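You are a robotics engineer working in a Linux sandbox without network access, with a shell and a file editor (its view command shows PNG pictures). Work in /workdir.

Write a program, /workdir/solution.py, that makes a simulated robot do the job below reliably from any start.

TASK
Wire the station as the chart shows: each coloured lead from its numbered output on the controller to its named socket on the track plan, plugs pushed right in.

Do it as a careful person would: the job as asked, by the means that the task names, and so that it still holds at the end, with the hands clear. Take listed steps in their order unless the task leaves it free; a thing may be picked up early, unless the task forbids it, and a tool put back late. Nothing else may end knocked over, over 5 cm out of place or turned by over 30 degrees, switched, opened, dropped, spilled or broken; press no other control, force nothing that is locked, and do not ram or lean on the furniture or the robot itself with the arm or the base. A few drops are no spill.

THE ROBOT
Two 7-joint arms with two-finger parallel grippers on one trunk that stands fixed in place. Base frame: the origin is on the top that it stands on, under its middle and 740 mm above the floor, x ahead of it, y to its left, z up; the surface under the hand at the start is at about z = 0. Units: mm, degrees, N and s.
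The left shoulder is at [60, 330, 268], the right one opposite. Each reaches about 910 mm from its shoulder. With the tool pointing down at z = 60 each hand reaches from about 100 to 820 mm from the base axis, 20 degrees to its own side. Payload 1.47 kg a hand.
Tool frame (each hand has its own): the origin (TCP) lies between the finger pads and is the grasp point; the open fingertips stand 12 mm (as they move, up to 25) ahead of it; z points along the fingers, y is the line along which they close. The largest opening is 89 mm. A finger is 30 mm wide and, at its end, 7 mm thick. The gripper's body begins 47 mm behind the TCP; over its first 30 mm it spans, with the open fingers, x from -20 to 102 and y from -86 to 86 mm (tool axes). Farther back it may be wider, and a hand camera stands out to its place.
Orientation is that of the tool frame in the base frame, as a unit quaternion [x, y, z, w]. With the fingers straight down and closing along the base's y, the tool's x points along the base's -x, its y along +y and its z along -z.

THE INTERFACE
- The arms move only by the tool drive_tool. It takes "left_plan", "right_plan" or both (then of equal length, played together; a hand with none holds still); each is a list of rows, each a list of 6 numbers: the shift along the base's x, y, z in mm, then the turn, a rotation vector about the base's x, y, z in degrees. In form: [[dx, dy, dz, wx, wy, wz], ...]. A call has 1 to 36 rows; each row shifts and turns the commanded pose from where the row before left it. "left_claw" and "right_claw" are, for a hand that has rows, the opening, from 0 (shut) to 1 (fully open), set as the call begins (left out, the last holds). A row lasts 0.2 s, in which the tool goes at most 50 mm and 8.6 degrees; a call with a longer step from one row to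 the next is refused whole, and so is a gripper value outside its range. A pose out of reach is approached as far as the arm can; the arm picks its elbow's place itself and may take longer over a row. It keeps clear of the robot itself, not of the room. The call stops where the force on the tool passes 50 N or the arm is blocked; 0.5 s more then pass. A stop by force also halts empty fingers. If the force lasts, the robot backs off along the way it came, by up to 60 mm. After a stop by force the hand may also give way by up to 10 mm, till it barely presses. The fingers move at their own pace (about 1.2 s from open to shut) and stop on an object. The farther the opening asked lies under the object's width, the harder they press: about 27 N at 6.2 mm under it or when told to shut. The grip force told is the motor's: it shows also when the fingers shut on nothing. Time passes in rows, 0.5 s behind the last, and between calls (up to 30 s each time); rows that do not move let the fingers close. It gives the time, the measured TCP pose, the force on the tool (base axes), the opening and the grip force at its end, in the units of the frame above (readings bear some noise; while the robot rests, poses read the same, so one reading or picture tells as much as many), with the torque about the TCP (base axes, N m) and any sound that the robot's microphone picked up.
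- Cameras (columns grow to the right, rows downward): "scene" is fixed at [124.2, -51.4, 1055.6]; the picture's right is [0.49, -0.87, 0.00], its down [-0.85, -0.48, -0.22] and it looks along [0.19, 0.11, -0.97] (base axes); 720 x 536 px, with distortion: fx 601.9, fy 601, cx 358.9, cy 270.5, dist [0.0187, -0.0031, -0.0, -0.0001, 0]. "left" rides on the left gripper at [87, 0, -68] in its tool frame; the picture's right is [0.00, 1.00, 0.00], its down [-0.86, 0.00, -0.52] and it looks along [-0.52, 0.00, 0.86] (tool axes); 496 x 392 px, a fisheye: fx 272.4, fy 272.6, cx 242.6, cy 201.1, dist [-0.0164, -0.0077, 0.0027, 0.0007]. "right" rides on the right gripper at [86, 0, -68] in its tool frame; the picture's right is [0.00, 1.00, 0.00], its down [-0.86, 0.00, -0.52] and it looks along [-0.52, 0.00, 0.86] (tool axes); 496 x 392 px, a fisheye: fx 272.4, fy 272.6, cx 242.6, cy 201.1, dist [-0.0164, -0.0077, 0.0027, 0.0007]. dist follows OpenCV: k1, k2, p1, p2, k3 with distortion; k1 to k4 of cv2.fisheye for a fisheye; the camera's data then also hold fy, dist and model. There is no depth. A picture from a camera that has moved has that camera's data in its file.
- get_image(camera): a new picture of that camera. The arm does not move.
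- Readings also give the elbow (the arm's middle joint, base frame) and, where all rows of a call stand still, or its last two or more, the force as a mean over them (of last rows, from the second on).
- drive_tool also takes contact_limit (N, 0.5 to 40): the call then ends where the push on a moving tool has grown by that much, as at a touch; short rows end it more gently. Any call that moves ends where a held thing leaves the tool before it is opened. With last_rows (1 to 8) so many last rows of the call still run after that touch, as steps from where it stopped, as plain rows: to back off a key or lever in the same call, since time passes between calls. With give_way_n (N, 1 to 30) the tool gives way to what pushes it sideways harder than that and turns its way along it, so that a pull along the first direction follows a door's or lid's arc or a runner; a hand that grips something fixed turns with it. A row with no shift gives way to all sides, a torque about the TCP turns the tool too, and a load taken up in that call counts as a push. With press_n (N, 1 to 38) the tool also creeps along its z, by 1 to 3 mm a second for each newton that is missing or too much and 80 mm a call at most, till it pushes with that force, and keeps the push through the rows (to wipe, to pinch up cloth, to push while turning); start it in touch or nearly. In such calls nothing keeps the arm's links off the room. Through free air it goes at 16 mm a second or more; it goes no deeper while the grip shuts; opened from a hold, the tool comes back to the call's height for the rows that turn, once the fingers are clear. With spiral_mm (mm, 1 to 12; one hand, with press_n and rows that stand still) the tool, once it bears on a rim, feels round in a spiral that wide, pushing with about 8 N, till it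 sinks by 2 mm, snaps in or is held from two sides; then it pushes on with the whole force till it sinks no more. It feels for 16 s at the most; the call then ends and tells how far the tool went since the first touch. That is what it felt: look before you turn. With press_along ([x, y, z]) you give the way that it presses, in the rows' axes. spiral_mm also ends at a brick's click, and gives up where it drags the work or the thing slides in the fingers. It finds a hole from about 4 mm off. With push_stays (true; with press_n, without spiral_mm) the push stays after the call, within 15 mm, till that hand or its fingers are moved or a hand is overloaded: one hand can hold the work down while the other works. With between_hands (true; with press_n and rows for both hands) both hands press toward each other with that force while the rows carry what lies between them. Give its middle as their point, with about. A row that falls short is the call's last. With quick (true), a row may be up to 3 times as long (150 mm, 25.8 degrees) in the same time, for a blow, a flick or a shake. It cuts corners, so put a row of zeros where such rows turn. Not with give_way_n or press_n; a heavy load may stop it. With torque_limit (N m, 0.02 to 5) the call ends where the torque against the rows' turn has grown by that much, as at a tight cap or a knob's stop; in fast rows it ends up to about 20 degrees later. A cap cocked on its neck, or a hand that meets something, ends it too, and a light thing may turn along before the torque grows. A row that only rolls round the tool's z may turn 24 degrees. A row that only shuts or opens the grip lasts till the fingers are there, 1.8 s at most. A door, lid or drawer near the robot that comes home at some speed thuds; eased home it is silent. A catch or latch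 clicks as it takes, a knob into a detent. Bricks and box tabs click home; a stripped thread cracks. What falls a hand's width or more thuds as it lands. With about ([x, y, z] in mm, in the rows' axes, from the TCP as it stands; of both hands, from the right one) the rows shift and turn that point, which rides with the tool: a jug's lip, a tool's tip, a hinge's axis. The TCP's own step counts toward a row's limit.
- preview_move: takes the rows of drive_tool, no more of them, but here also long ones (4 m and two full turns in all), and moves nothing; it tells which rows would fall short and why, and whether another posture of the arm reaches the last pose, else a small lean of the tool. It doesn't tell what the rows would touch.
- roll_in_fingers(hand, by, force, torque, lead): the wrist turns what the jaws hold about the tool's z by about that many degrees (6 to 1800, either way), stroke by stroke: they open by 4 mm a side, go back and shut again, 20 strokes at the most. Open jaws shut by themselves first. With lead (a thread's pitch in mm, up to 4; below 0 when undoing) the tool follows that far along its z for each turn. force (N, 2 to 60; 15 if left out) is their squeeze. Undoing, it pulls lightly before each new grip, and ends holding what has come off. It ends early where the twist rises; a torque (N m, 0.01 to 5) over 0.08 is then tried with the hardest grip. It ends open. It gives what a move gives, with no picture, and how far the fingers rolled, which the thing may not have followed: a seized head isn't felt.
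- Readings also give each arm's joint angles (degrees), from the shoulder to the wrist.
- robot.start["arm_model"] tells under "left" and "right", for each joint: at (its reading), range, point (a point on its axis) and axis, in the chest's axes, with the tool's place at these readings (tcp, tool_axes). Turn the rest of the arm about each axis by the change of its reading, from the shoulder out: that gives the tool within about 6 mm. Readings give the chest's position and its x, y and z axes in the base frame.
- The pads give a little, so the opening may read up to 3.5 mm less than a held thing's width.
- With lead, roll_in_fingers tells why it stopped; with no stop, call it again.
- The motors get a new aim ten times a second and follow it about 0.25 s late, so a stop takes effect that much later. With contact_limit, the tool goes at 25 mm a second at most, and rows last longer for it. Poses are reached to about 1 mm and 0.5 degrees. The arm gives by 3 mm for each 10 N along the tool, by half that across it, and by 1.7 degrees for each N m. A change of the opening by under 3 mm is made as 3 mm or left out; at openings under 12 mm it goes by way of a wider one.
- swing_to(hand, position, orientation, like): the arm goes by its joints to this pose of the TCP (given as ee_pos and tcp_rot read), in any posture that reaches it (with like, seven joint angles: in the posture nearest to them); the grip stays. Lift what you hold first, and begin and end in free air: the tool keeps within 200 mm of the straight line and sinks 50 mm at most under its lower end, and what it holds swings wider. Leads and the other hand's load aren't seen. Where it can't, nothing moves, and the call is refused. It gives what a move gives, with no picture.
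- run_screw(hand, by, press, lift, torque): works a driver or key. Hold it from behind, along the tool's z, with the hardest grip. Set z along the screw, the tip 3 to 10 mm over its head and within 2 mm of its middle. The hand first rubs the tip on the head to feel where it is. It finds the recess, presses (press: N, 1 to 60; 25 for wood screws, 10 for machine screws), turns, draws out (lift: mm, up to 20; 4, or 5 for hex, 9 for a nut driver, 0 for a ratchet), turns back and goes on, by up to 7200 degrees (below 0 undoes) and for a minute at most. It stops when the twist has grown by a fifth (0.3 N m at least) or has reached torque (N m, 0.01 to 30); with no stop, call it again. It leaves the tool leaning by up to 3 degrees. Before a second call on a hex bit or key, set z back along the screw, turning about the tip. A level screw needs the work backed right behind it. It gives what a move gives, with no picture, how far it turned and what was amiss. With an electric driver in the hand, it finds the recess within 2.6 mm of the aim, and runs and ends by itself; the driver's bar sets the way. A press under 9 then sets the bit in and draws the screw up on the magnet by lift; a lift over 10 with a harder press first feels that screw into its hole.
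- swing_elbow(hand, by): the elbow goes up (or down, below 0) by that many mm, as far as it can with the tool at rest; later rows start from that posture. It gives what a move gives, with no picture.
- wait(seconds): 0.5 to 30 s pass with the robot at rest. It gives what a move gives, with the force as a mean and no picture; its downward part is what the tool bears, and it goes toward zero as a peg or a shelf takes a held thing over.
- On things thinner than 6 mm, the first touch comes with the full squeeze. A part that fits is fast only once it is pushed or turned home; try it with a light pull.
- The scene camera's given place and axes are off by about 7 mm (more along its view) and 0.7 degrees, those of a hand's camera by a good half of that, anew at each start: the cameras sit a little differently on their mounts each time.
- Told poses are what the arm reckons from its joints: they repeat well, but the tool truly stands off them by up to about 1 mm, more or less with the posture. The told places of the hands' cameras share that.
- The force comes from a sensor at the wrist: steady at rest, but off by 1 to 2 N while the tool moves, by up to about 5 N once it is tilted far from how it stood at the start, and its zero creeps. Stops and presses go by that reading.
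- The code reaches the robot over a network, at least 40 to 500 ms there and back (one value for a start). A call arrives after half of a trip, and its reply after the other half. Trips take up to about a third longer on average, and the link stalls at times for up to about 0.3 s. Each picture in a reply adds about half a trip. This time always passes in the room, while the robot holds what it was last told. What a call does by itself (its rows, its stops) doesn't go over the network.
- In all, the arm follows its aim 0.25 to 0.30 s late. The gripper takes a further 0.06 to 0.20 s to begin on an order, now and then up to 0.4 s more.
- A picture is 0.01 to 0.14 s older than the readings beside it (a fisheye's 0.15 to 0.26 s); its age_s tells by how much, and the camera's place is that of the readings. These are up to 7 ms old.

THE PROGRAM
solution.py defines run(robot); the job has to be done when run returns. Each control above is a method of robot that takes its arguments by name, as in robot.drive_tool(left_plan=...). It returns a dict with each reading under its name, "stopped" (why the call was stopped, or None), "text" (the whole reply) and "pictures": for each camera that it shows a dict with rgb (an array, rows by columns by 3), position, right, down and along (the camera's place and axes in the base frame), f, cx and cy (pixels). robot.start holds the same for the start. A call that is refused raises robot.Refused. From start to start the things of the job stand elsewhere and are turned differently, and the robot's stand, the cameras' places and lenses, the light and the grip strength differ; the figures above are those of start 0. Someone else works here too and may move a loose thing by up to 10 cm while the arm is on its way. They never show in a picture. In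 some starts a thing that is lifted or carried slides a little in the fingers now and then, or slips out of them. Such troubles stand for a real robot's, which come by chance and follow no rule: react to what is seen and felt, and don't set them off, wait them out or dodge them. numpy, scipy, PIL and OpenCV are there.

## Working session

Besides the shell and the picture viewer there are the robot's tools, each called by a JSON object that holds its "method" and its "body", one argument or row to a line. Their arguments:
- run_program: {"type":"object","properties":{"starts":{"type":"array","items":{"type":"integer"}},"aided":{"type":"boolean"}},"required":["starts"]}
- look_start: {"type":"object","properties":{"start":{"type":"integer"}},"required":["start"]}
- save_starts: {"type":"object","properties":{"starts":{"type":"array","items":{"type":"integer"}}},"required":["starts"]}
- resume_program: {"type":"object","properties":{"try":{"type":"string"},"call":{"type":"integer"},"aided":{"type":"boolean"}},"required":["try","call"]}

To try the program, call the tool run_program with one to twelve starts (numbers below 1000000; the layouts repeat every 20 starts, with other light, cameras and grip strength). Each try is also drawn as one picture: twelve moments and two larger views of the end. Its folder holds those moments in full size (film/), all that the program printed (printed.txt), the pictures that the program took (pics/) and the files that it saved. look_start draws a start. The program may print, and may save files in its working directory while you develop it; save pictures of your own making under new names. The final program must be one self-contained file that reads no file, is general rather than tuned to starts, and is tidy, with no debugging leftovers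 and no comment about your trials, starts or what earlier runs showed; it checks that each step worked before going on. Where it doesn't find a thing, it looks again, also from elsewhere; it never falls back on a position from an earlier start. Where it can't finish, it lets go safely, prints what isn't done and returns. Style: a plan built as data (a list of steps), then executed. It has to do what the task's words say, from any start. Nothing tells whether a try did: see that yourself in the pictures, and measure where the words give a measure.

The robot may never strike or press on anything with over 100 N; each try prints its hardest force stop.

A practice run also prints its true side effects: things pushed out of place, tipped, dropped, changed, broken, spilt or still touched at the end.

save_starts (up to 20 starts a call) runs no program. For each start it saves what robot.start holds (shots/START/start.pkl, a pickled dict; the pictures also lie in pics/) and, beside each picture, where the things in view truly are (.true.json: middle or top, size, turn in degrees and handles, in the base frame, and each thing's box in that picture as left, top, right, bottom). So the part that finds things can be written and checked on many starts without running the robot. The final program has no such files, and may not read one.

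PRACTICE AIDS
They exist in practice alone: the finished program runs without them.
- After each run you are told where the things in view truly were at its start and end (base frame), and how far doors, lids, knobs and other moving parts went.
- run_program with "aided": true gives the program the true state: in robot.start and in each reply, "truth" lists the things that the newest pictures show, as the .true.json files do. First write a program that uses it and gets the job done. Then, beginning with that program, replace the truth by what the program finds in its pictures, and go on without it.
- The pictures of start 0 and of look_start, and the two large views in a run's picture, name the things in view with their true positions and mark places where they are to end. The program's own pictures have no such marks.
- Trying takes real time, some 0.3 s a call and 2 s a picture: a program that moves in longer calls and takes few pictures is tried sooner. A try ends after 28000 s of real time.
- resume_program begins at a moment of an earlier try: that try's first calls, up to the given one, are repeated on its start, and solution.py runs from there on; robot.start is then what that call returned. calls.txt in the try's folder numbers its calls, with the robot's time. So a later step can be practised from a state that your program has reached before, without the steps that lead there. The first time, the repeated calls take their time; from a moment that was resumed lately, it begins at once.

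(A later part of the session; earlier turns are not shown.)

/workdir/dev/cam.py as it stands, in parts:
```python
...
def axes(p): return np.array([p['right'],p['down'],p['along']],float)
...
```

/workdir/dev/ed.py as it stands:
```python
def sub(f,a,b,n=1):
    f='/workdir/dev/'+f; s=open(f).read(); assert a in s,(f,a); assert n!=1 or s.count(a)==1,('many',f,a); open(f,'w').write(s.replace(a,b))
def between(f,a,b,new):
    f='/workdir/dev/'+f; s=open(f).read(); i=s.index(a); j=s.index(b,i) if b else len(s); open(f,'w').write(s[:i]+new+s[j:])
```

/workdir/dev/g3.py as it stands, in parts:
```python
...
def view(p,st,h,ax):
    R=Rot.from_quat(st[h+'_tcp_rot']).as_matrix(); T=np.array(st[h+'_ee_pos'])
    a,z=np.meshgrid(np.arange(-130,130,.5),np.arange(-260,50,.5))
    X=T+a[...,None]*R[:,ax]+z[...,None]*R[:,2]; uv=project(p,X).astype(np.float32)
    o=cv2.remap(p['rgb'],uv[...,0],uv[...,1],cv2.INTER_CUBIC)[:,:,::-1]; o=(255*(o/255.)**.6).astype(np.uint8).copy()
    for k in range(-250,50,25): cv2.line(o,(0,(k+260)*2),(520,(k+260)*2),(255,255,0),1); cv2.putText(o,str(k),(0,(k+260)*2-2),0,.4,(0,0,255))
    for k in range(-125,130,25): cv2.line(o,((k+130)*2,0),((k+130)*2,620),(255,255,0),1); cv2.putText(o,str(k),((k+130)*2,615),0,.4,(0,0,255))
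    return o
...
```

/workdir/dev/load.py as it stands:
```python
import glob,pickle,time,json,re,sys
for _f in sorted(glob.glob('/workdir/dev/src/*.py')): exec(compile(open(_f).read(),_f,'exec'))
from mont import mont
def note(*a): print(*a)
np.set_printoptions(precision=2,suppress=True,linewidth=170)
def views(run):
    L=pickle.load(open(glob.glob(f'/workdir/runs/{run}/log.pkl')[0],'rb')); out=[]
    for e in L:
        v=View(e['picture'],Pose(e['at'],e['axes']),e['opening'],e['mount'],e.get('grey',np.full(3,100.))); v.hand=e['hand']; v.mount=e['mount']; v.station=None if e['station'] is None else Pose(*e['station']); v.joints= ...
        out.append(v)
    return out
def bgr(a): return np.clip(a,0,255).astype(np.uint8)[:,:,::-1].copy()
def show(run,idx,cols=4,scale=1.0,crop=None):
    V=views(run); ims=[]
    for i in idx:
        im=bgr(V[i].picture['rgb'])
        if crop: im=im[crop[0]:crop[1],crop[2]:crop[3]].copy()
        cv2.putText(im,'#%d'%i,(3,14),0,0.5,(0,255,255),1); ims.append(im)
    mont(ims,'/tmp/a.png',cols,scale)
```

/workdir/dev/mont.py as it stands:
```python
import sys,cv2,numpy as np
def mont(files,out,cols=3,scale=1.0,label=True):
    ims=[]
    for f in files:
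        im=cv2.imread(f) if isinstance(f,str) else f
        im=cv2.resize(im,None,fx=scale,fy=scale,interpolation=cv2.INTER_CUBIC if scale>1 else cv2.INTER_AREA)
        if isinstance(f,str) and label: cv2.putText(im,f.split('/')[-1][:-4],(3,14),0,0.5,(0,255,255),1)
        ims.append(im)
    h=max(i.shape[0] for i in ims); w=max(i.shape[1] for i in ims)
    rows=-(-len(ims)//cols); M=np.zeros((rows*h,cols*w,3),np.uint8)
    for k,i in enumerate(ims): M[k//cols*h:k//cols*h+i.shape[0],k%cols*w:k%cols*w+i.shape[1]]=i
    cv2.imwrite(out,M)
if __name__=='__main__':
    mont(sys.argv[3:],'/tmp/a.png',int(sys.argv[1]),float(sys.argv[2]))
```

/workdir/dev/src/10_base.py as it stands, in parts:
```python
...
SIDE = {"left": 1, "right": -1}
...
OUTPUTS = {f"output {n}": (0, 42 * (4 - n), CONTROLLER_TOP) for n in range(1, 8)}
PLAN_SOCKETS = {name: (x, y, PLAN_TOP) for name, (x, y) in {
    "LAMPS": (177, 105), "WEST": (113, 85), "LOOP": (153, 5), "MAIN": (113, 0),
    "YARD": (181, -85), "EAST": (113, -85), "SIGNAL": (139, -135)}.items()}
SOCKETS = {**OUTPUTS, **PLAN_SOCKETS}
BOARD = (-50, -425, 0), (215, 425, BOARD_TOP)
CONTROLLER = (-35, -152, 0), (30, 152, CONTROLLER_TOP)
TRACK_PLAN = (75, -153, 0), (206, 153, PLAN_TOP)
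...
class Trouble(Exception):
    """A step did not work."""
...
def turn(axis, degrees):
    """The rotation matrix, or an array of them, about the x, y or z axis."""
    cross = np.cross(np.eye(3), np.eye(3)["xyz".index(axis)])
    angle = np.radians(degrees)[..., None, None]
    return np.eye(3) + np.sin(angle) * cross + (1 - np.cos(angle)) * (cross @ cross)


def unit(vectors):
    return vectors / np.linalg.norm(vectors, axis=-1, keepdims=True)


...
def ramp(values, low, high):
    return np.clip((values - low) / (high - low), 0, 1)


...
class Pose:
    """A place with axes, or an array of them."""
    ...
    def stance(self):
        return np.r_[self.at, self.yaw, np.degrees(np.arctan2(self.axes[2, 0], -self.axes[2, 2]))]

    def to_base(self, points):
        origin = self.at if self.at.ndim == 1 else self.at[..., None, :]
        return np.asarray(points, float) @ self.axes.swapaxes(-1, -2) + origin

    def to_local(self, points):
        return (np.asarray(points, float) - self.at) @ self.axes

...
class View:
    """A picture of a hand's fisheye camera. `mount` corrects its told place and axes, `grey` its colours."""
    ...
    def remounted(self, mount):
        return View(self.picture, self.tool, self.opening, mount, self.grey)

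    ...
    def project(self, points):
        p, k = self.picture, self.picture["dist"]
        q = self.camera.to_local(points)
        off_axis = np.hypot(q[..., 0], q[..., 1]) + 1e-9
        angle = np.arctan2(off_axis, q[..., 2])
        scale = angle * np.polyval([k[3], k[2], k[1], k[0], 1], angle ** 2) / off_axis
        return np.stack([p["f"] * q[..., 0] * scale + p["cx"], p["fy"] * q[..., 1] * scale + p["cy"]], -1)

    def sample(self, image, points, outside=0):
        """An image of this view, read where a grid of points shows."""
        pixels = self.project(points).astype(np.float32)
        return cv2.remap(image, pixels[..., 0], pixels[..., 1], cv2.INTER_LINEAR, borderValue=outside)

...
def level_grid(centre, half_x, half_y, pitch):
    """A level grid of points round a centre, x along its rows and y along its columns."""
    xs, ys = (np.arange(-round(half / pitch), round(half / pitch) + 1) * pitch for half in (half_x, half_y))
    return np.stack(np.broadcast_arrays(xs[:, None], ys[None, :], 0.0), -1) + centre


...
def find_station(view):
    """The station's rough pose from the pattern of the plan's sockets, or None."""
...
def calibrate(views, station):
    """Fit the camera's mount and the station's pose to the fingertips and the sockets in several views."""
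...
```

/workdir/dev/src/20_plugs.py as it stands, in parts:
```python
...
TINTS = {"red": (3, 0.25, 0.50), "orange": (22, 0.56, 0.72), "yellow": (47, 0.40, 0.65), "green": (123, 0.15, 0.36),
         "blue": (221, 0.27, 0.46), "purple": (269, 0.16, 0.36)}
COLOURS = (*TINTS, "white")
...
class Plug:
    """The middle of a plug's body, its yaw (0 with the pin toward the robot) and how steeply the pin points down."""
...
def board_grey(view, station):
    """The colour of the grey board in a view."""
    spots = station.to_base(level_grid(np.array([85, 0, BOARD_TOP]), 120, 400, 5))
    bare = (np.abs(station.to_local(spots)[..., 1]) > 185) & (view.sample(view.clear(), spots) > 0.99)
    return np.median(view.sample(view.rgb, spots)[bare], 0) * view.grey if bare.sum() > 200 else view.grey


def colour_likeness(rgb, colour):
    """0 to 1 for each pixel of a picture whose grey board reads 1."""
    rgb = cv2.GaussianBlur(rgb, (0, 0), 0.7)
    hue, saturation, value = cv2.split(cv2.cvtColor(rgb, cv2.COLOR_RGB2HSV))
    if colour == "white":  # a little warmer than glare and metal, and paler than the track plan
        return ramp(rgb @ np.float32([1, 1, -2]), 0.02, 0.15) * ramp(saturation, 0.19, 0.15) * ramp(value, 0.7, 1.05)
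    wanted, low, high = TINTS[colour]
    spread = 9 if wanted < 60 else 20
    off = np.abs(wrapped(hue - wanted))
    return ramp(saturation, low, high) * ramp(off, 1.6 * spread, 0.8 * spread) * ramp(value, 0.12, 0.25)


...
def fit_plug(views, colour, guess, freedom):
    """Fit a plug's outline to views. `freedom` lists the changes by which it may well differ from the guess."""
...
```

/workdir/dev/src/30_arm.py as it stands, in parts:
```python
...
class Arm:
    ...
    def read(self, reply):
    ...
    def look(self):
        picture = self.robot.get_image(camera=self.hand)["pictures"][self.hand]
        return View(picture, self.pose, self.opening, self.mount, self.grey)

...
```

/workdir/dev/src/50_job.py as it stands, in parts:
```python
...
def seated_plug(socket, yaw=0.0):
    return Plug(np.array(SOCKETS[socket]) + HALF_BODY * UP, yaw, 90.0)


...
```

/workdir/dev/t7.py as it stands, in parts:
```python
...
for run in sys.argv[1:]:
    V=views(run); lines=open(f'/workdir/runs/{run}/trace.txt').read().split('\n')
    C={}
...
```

```bash
cd /workdir/dev; grep -E -A2 "^  carry yaw (-72|-27|-162)" ../runs/011_start17/trace.txt | grep "^   \." | cut -c1-150 | head -12; cat >> load.py <<'E'
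def overlay(v,S,k=2):
    im=cv2.resize(bgr(v.picture['rgb']*1.3),None,fx=k,fy=k,interpolation=cv2.INTER_CUBIC)
    def poly(P,c): cv2.polylines(im,[((v.project(S.to_base(P))+0.5)*k*8-4).astype(np.int32)],True,c,1,cv2.LINE_AA,3)
    a=np.linspace(0,6.28,16)
    for p in SOCKETS.values(): poly(np.array(p)+3.3*np.c_[np.cos(a),np.sin(a),0*a],(0,255,255))
    for lo,hi in (CONTROLLER,TRACK_PLAN,BOARD):
        c=np.array([[lo[0],lo[1],hi[2]],[hi[0],lo[1],hi[2]],[hi[0],hi[1],hi[2]],[lo[0],hi[1],hi[2]]])
        poly(np.vstack([np.linspace(c[i],c[(i+1)%4],30) for i in range(4)]),(255,0,255))
    return im
E
python3 - <<'E'
from load import *
V=views('011_start17')
vs=[v.remounted(np.zeros(6)) for v in V if v.hand=='left' and v.opening>88][:4]; m,S=calibrate(vs,find_station(vs[0]))
lines=open('/workdir/runs/011_start17/trace.txt').read().split('\n')
idx=[int(lines[i+2].split('#')[1]) for i,l in enumerate(lines) if l.startswith(('  carry yaw -72','  carry yaw -27','  carry yaw -162')) and '#' in lines[i+2]]
print(idx)
mont([overlay(V[i].remounted(m),S)[:520] for i in (idx[0],idx[1],idx[3],idx[4])],'/tmp/a.png',2,1.0)
E
```

```text
   .265 t459 l n=20  at 389.0 57.7 154.6 err -0.4 0.2 -0.4/0.2 F 0.4 0.2 0.3 op 12.0 J [9, -15, 26, 153, 84, 29, 71] 
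   .266 l look #61
   .478 t846 l n=34  at 427.7 237.9 154.5 err -0.4 -0.6 -0.5/0.4 F -0.5 0.5 0.7 op 12.0 J [-99, 83, 107, 160, -90, 66, -141] 
   .479 l look #100
   .515 t926 l n=17  at 281.8 353.7 155.7 err -0.6 0.5 0.7/0.3 F 0.1 0.1 0.2 op 12.0 J [-66, 53, 86, 126, -34, 121, -153] 
   .516 t928 l n=6  at 281.8 353.4 62.8 err -0.6 0.2 0.3/0.3 F -0.3 0.1 0.4 op 12.0 J [-59, 60, 72, 127, -44, 112, -151] 
   .537 t969 l n=34  at 428.6 240.1 154.9 err 0.4 1.6 -0.1/0.5 F -0.3 0.6 0.4 op 12.7 J [-109, 90, 98, 166, -106, 56, -143] 
   .538 l look #106
   .572 t1038 l n=17  at 335.7 322.0 154.8 err 1.8 0.6 -0.2/0.8 F -0.5 0.4 0.4 op 12.5 J [-62, 53, 88, 120, -37, 115, -154] 
   .573 t1040 l n=6  at 335.5 321.9 62.4 err 1.6 0.5 -0.1/0.7 F -0.4 0.8 0.2 op 12.5 J [-57, 59, 76, 123, -46, 106, -152] 
   .600 t1088 l n=20  at 442.0 249.4 155.4 err -0.7 -0.3 0.4/0.3 F -0.7 0.7 -0.2 op 12.0 J [-33, -13, 26, 149, 63, 55, 57] 
   .601 l look #114
[61, 100, 106, 114, 122, 128, 142]
```

View /tmp/a.png

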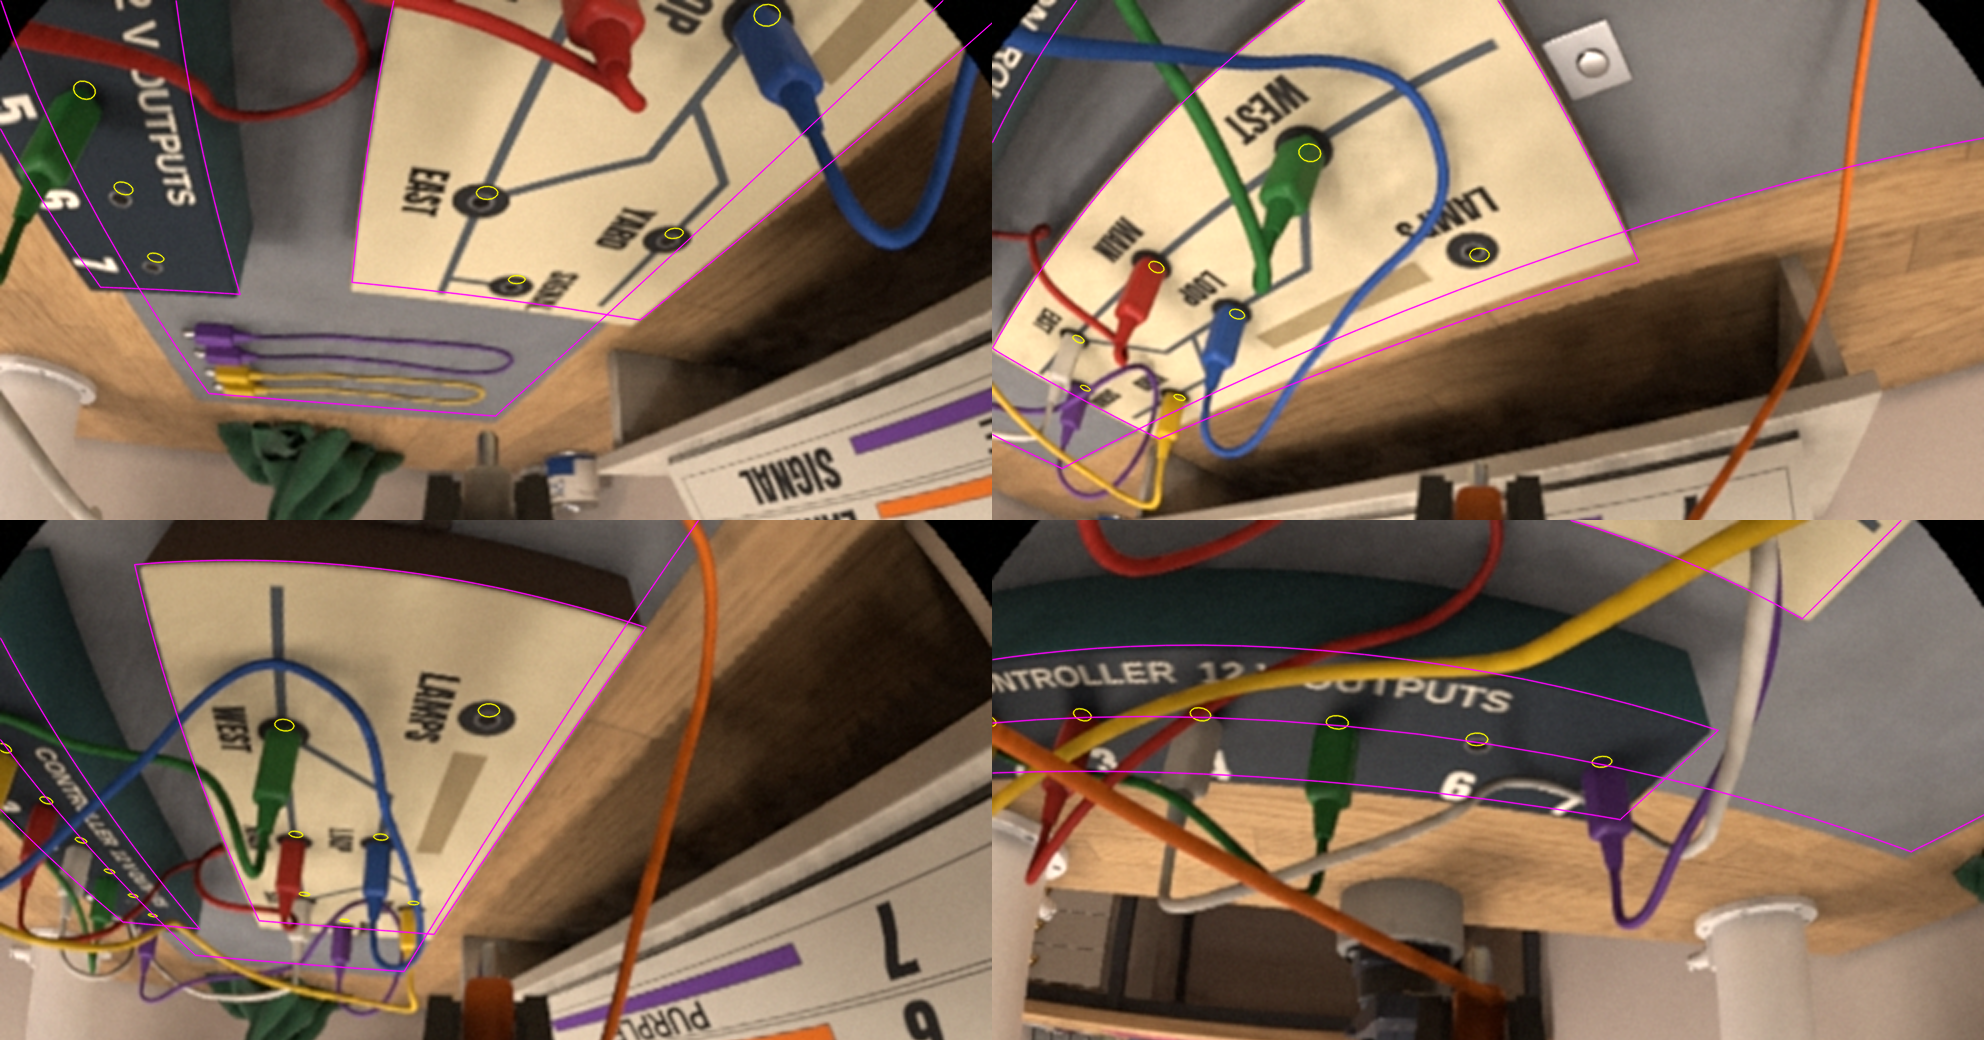

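```bash
cd /workdir
awk '/== blue LOOP/{f=1} /== white output/{f=0} f' runs/011_start7/trace.txt | grep -v swing | cut -c1-175 | tail -12; awk '/== white EAST/{f=1} f' runs/011_start0/trace.txt | head -3 | cut -c1-100;  awk '/== white output 4/{f=1} /== white EAST/{f=0} f' runs/011_start0/trace.txt | grep -v "look\|text" | cut -c1-150 | tail -12
```

```text
   .330 t1040 l n=4  at 315.4 60.1 95.9 err -1.0 -0.0 0.1/0.1 F 0.1 -1.0 1.4 op 12.0 J [140, -72, -78, 155, -98, 93, -62] 
   .331 l look #54
   .332 t1042 l n=3 {'contact_limit': 10} at 316.1 58.8 86.2 err -0.3 -1.3 2.4/0.3 F 1.3 -2.4 3.9 op 12.0 J [141, -72, -80, 155, -100, 92, -61] 
   .333 t1043 l n=2  at 316.6 60.6 82.6 err -0.0 -0.8 1.2/0.2 F 1.5 -2.2 2.8 op 12.0 J [141, -72, -80, 156, -100, 91, -61] 
   .334 t1047 l n=13 {'contact_limit': 22} at 316.4 59.2 72.6 err 0.0 -0.9 11.8/0.8 F 1.7 -2.3 1.5 op 12.0 J [142, -71, -83, 156, -102, 91, -60] stopped in row 13 (left hand):
      text: left joints allow a turn about the tool's z of: [110.0, -250.0] heard: snap stopped in row 13 (left hand): the force on the tool changed by as much as was asked; t
  hop (0, 0) short 1.8 [ 0.  -0.9] SNAP
   .335 t1048 l n=1  at 315.2 60.7 71.8 err -1.2 1.5 -0.8/0.7 F -0.3 -0.2 -0.2 op 23.1 J [141, -71, -83, 156, -102, 91, -60] 
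   .336 t1050 l n=1  at 313.5 60.9 75.5 err -0.9 1.7 -0.5/0.7 F 0.0 0.0 -0.2 op 23.1 J [141, -71, -82, 156, -101, 91, -60] 
   .337 t1052 l n=4 {'contact_limit': 6} at 295.3 61.1 106.7 err -0.7 1.9 -0.3/0.7 F -0.1 -0.1 -0.4 op 23.1 J [141, -71, -74, 156, -94, 94, -60] 
   .338 l look #55
   .339 t1056 l n=6 {'contact_limit': 6} at 294.9 61.3 154.0 err -1.1 2.1 -1.0/0.7 F -0.1 -0.2 -0.3 op 23.1 J [140, -72, -64, 154, -86, 98, -63] 
== white EAST
   .248 t395 l swing at 359.2 135.7 187.9 J [-80, 33, 126, 141, -42, 70, -83] off 4.9 
   .249 t397 l swing at 341.2 292.3 142.5 J [-102, 58, 111, 147, -41, 79, -110] off 1.8 
   .235 t372 l n=1  at 277.4 283.7 39.2 err 0.2 0.1 0.2/0.3 F 0.1 0.2 0.0 op 12.0 J [-58, 60, 66, 126, -31, 96, -138] 
  carry yaw 13 cost 0.01
   .236 t377 l n=20  at 230.8 -43.6 154.5 err -0.3 -0.7 -0.5/0.3 F 0.3 -0.3 -0.2 op 12.0 J [-67, 5, 147, 137, -41, 56, -62] 
   .238 t378 l n=3  at 230.7 -42.8 105.6 err -0.4 0.1 -0.5/0.2 F 0.2 0.0 -0.1 op 12.0 J [-66, -2, 144, 140, -41, 47, -59] 
   .240 t380 l n=3 {'contact_limit': 10} at 230.5 -42.8 93.4 err -0.6 0.1 -0.7/0.2 F 0.3 -0.2 -0.1 op 12.0 J [-66, -5, 144, 140, -41, 45, -58] 
   .241 t381 l n=2  at 231.7 -42.8 94.5 err -0.0 0.3 -0.2/0.2 F 0.2 -0.3 -0.4 op 12.0 J [-66, -4, 144, 140, -41, 45, -58] 
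   .242 t385 l n=15 {'contact_limit': 22} at 230.8 -43.0 80.5 err -0.3 -0.1 9.4/0.4 F -1.6 -0.4 0.9 op 12.0 J [-72, -7, 149, 140, -42, 43, -56] stoppe
  hop (0, 0) short -0.6 [-0.3  0. ] SNAP
   .243 t386 l n=1  at 231.4 -42.2 80.1 err 0.6 0.8 -0.4/0.5 F 0.3 -0.1 0.0 op 22.8 J [-72, -7, 149, 140, -42, 42, -57] 
   .244 t388 l n=1  at 229.7 -43.4 83.5 err 0.9 0.1 -0.5/0.5 F 0.3 -0.2 -0.2 op 22.8 J [-71, -6, 149, 140, -42, 43, -57] 
   .245 t390 l n=4 {'contact_limit': 6} at 211.3 -47.3 114.6 err 0.1 0.3 -0.5/0.5 F 0.3 -0.2 -0.2 op 22.8 J [-68, -1, 149, 139, -40, 50, -57] 
   .247 t392 l n=5 {'contact_limit': 6} at 212.2 -47.3 154.8 err 1.0 0.3 -0.2/0.5 F 0.5 0.2 0.0 op 22.8 J [-66, 4, 149, 137, -40, 57, -60] 
```

```bash
cd /workdir/dev
cat > t11.py <<'E'
from load import *
ims=[]
for run in sys.argv[1:]:
    V=views(run); lines=open(f'/workdir/runs/{run}/trace.txt').read().split('\n')
    C={}
    for hand in SIDE:
        vs=[v.remounted(np.zeros(6)) for v in V if v.hand==hand and v.opening>88][:4]; C[hand]=calibrate(vs,find_station(vs[0]))
    for i,l in enumerate(lines):
        if l.startswith('== '): colour,sock=l[3:].split(' ',1)
        if l.endswith('SNAP'):
            a=[int(m.split('#')[1]) for m in lines[i:i+8] if 'look #' in m][0]
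            m,S=C[V[a].hand]; v=V[a].remounted(m); g=Plug(S.to_base(seated_plug(sock).centre),v.tool.yaw,90)
            lev=turn('z',v.tool.yaw)
            f=fit_plug([v],colour,g,np.array([[0,0,5,0,0],[*lev[:2,1]*2,0,0,0]],float))
            e=f.centre-g.centre
            print(run[9:],a,colour,sock,'y %.1f h %.1f %.2f'%(e@lev[:,1],e[2],f.score))
            c=v.project(g.centre).astype(int); sl=np.s_[c[1]-45:c[1]+45,c[0]-30:c[0]+30]
            ims.append(np.vstack([bgr(v.rgb[sl]*110),bgr(np.repeat(colour_likeness(v.rgb,colour)[sl][...,None]*255,3,2))]))
mont(ims,'/tmp/a.png',14,2.0)
E
python3 t11.py 011_start0 011_start7 011_start17 | paste - - | column -t -s$'\t'
```

```text
bash: column: command not found
```

View /tmp/a.png

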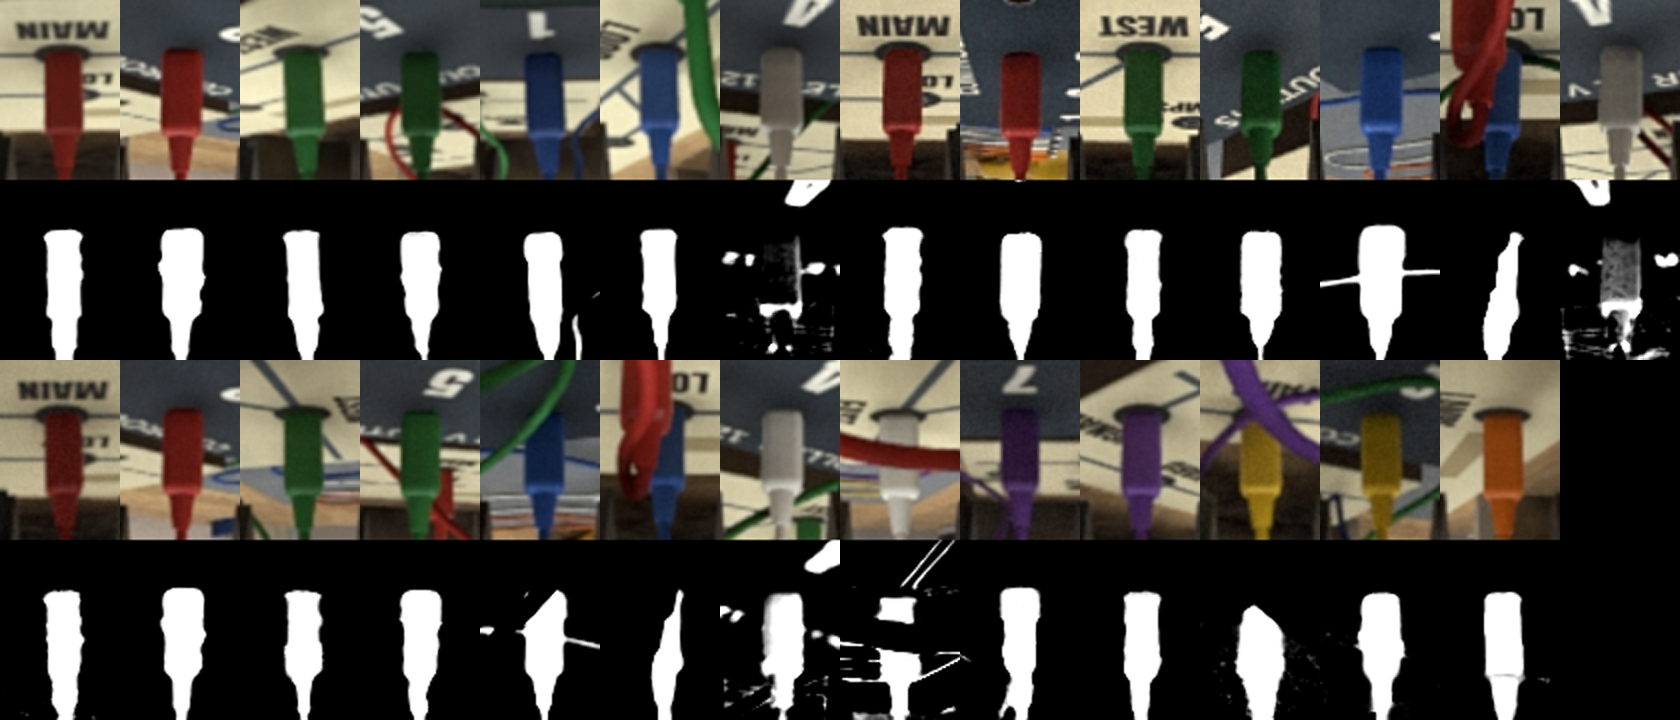

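```bash
cd /workdir/dev; python3 - <<'E'
from ed import *
sub('src/20_plugs.py','''        return ramp(rgb @ np.float32([1, 1, -2]), 0.02, 0.15) * ramp(saturation, 0.19, 0.15) * ramp(value, 0.7, 1.05)
''','''        ground = np.clip(cv2.morphologyEx(value, cv2.MORPH_OPEN, np.ones((45, 45), np.uint8)), 0.35, 0.7)
        warmth = rgb @ np.float32([1, 1, -2]) / (value + 0.01)
        return ramp(warmth, 0.02, 0.10) * ramp(saturation, 0.21, 0.17) * ramp(value / ground, 1.15, 1.5)
''')
E
python3 t11.py 011_start0 011_start7 011_start17 | paste - - - ; python3 - <<'E'
from load import *
A=views('011_start0'); B=views('011_start7'); C=views('011_start17')
vs=[A[45],A[53],A[56],A[49],B[66],B[70],B[60],B[64],C[52],C[55],C[61],C[4]]
mont([np.hstack([bgr(v.rgb*100),bgr(np.repeat(colour_likeness(v.rgb,'white')[...,None]*255,3,2))]) for v in vs],'/tmp/a.png',3,0.62)
E
```

```text
0 15 red MAIN y 0.4 h 1.3 0.82	0 21 red output 3 y 0.2 h 1.0 0.88	0 27 green WEST y 0.6 h 1.6 0.81
0 33 green output 5 y -0.1 h 1.5 0.83	0 39 blue output 1 y 1.2 h 1.9 0.79	0 45 blue LOOP y -0.7 h 0.4 0.80
0 51 white output 4 y 0.3 h 1.7 0.51	7 15 red MAIN y -0.0 h 0.6 0.84	7 21 red output 3 y -0.2 h 2.3 0.88
7 27 green WEST y 0.5 h 1.1 0.80	7 39 green output 5 y 0.1 h 1.3 0.88	7 45 blue output 1 y 0.1 h 0.5 0.85
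7 55 blue LOOP y -0.8 h 7.6 0.59	7 61 white output 4 y -0.1 h 1.3 0.77	17 15 red MAIN y 0.8 h 1.3 0.82
17 21 red output 3 y 0.2 h 0.8 0.87	17 27 green WEST y 0.7 h 1.4 0.82	17 33 green output 5 y -0.4 h 1.5 0.83
17 39 blue output 1 y 0.9 h 2.2 0.76	17 45 blue LOOP y 0.7 h 8.5 0.54	17 51 white output 4 y -0.1 h 1.5 0.80
17 63 white EAST y -0.9 h 2.9 0.60	17 75 purple output 7 y -0.3 h 0.2 0.81	17 81 purple SIGNAL y -0.3 h 1.8 0.82
17 87 yellow YARD y -0.3 h 8.0 0.80	17 96 yellow output 2 y -0.6 h 1.8 0.86	17 116 orange LAMPS y 0.5 h 2.3 0.86
```

View /tmp/a.png

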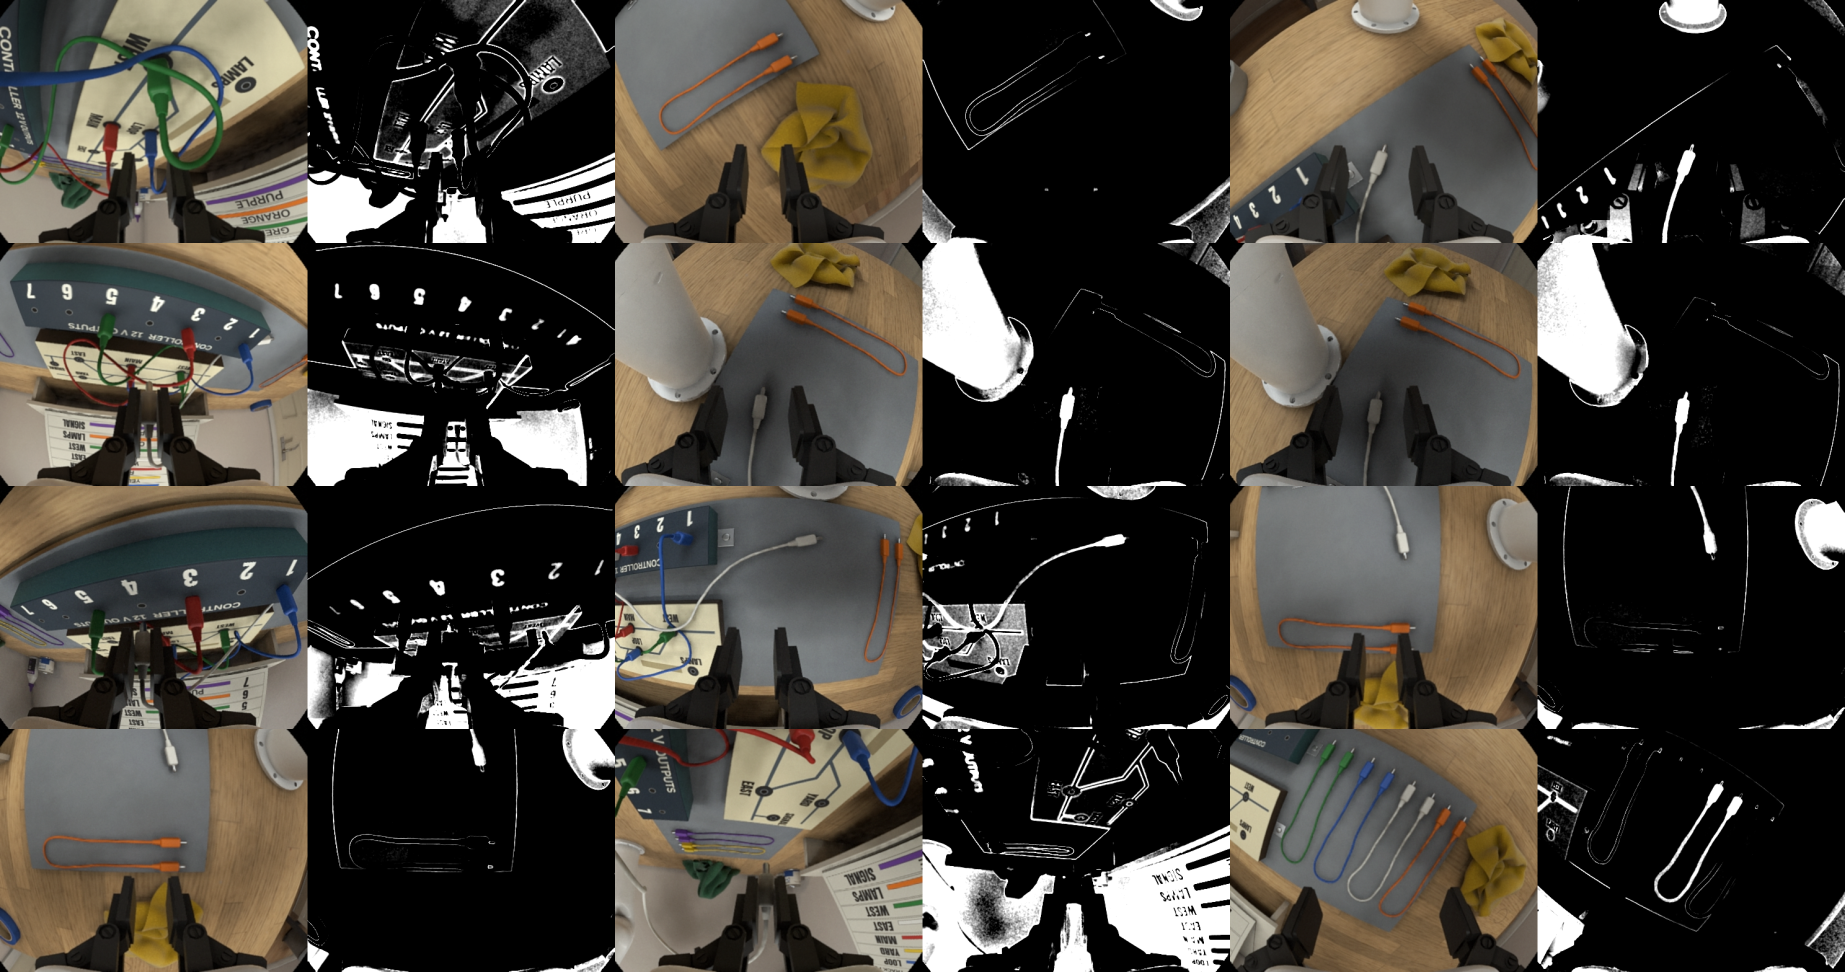

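```bash
cd /workdir/dev; sed -i 's/ramp(saturation, 0.21, 0.17)/ramp(saturation, 0.19, 0.155)/' src/20_plugs.py; cat > t12.py <<'E'
from load import *
D=[]
for n in (1,3,4,6,7,14,17,18):
    V=views('005_start%d'%n)
    for hand in SIDE:
        vs=[v.remounted(np.zeros(6)) for v in V if v.hand==hand and v.opening>88]
        try: m,S=calibrate(vs[:4],find_station(vs[0]))
        except Exception as e: print(n,hand,e); continue
        grey=board_grey(vs[0].remounted(m),S)
        for k,v in enumerate(vs):
            if v.tool.stance[4]<-30: D.append((n,hand,v.picture,v.tool.at,v.tool.axes,v.opening,m,grey,S.at,S.axes)); print(n,hand,k,S.to_local(v.camera.at),v.tool.stance[3:])
pickle.dump(D,open('charts.pkl','wb'))
ims=[]
for n,hand,pic,at,ax,op,m,grey,sat,sax in D[:8]:
    v=View(pic,Pose(at,ax),op,m,grey); S=Pose(sat,sax)
    chart=Pose(S.to_base([250,0,90]),S.axes@turn('y',30))
    g=level_grid(np.zeros(3),160,270,0.8); g=np.stack([0*g[...,0],-g[...,1],150-g[...,0]],-1)
    ims.append(bgr(v.sample(v.rgb,chart.to_base(g))*110))
mont(ims[:6],'/tmp/a.png',3,0.95)
E
python3 t12.py
```

```text
1 left 4 [ 50.79  -1.26 385.03] [ -0.   -41.94]
4 left 4 [ 49.23  -2.23 384.13] [  0.26 -42.09]
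6 left 4 [ 49.16  -3.48 384.7 ] [  0.19 -41.84]
14 left 4 [ 48.21  -4.39 384.28] [  0.11 -41.94]
17 left 4 [ 52.18   0.07 383.24] [  0.11 -42.31]
18 left 4 [ 50.74   0.95 384.25] [ -0.04 -41.94]
```

View /tmp/a.png

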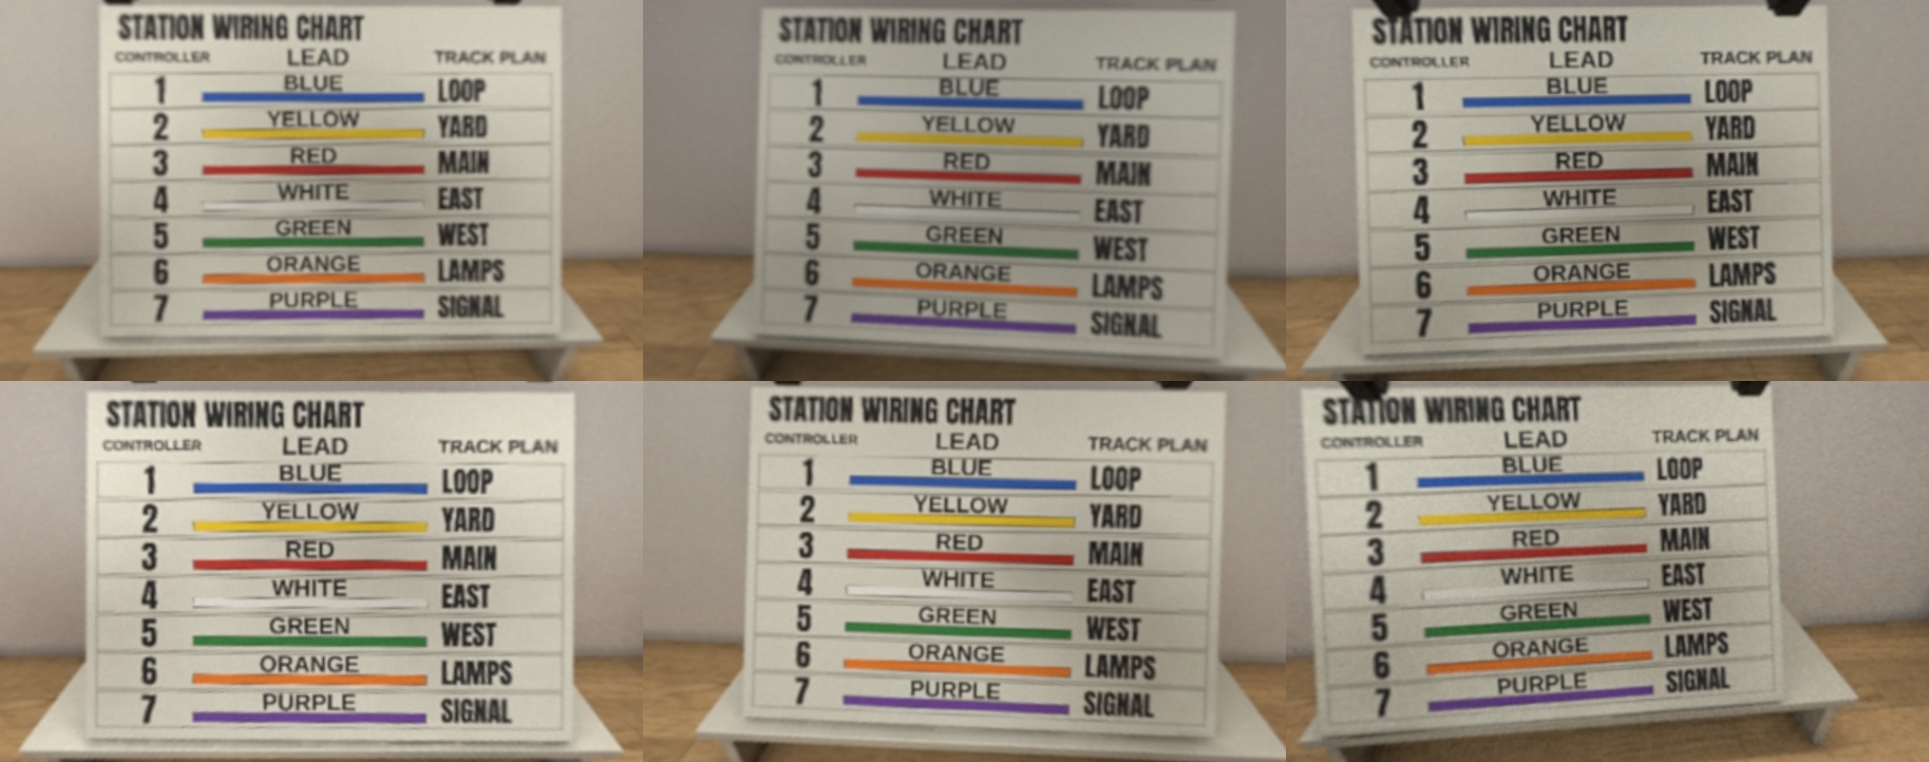

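```bash
cd /workdir/dev; cat > src/22_chart.py <<'E'
# ---------------------------------------------------------------- reading the chart

def chart_frame(station):
    """About where the chart leans behind the station: z runs up its face."""
    return Pose(station.to_base([250, 0, 90]), station.axes @ turn("y", 30))


def bar_ends(likeness):
    """The left and right end of the long coloured bar in a picture of the chart, or None."""
    _, labels, stats, _ = cv2.connectedComponentsWithStats(np.uint8(likeness > 0.5))
    for label, (left, _, width, height, area) in enumerate(stats):
        if 140 < width < 240 and height < 35 and area > 4 * width:
            rows, columns = np.nonzero(labels == label)
            line = np.polyfit(columns, rows, 1)
            return [(column, np.polyval(line, column)) for column in (left, left + width - 1)]
    return None


def word_shape(ink):
    """A word cut to its outline and brought to one size, with zero mean and length 1, and its proportions."""
    left, top, width, height = cv2.boundingRect(np.uint8(ink > 0.5))
    if min(width, height) < 5:
        raise Trouble("a word of the chart does not show")
    shape = cv2.resize(ink[top:top + height, left:left + width], (60, 20), interpolation=cv2.INTER_AREA)
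    shape = cv2.GaussianBlur(shape, (0, 0), 1.5) - cv2.GaussianBlur(shape, (0, 0), 5)
    return unit((shape - shape.mean()).ravel()), width / height


def word_likenesses(patch):
    """How much the word in a patch looks like the name of each socket on the plan."""
    shape, proportions = word_shape(np.float32(ramp(patch, np.percentile(patch, 80), patch.min())))
    likenesses = []
    for name in PLAN_SOCKETS:
        drawn = cv2.putText(np.zeros((80, 300), np.uint8), name, (10, 60), cv2.FONT_HERSHEY_SIMPLEX, 2, 1, 8)
        likenesses.append(shape @ word_shape(np.float32(drawn))[0] - abs(np.log(proportions / (0.47 * len(name)))))
    return likenesses


def read_chart(view, station):
    """For each colour, its output and its socket on the plan."""
    grid = level_grid(np.array([-150, 0, 0]), 190, 300, 1.0)[..., [2, 1, 0]] * -1
    flat = view.sample(view.rgb, chart_frame(station).to_base(grid))
    bars = {colour: bar_ends(colour_likeness(flat, colour)) for colour in TINTS}
    if None in bars.values():
        raise Trouble("not all bars of the chart show")
    ends = np.array(list(bars.values()))
    heights = ends[..., 1].mean(1)
    rows = np.round((heights - heights.min()) / np.median(np.diff(np.sort(heights)))).astype(int)
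    readings = []
    for numbers in (rows + first for first in (1, 2) if rows.max() + first <= len(OUTPUTS)):
        straight = np.array([[(0, 60 * number), (380, 60 * number)] for number in numbers], float)
        chart = cv2.warpPerspective(flat.mean(2), cv2.findHomography(ends.reshape(-1, 2), straight.reshape(-1, 2))[0], (560, 460))
        likenesses = np.array([word_likenesses(chart[60 * row + 22:60 * row + 72, 395:545]) for row in range(len(OUTPUTS))])
        lines, names = linear_sum_assignment(-likenesses)
        colours = dict(zip(numbers, bars))
        readings.append((likenesses[lines, names].min(), {
            colours.get(line + 1, "white"): (f"output {line + 1}", list(PLAN_SOCKETS)[name]) for line, name in zip(lines, names)}))
        note("chart", likenesses[lines, names].round(2), (likenesses[lines, names] - np.sort(likenesses, 1)[:, -2]).round(2))
    sureness, wiring = max(readings, key=lambda reading: reading[0], default=(0, {}))
    if sureness < 0.1 or len(wiring) < len(COLOURS):
        raise Trouble("the chart cannot be read")
    return wiring


E
cat > t13.py <<'E'
from load import *
print(cv2.__version__)
for n,hand,pic,at,ax,op,m,grey,sat,sax in pickle.load(open('charts.pkl','rb')):
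    v=View(pic,Pose(at,ax),op,m,grey); S=Pose(sat,sax)
    try: print(n,[(k,a[-1],b) for k,(a,b) in read_chart(v,S).items()])
    except Trouble as e: print(n,e)
E
python3 t13.py
```

```text
4.12.0
chart [ 0.46  0.3  -0.12  0.55  0.14  0.35  0.4 ] [0.32 0.29 0.   0.33 0.33 0.37 0.59]
1 the chart cannot be read
chart [ 0.42  0.33 -0.02  0.51  0.15  0.32  0.43] [0.37 0.25 0.01 0.28 0.31 0.32 0.58]
4 the chart cannot be read
chart [0.48 0.49 0.02 0.55 0.24 0.4  0.49] [0.36 0.47 0.04 0.28 0.4  0.35 0.64]
6 the chart cannot be read
chart [ 0.56  0.4  -0.04  0.56  0.27  0.4   0.48] [0.4  0.41 0.   0.29 0.43 0.38 0.69]
14 the chart cannot be read
chart [ 0.46  0.43 -0.05  0.59  0.34  0.39  0.48] [0.35 0.41 0.01 0.33 0.46 0.38 0.66]
17 the chart cannot be read
chart [ 0.52  0.45 -0.06  0.53  0.32  0.41  0.44] [0.32 0.45 0.01 0.25 0.45 0.33 0.69]
18 the chart cannot be read
```

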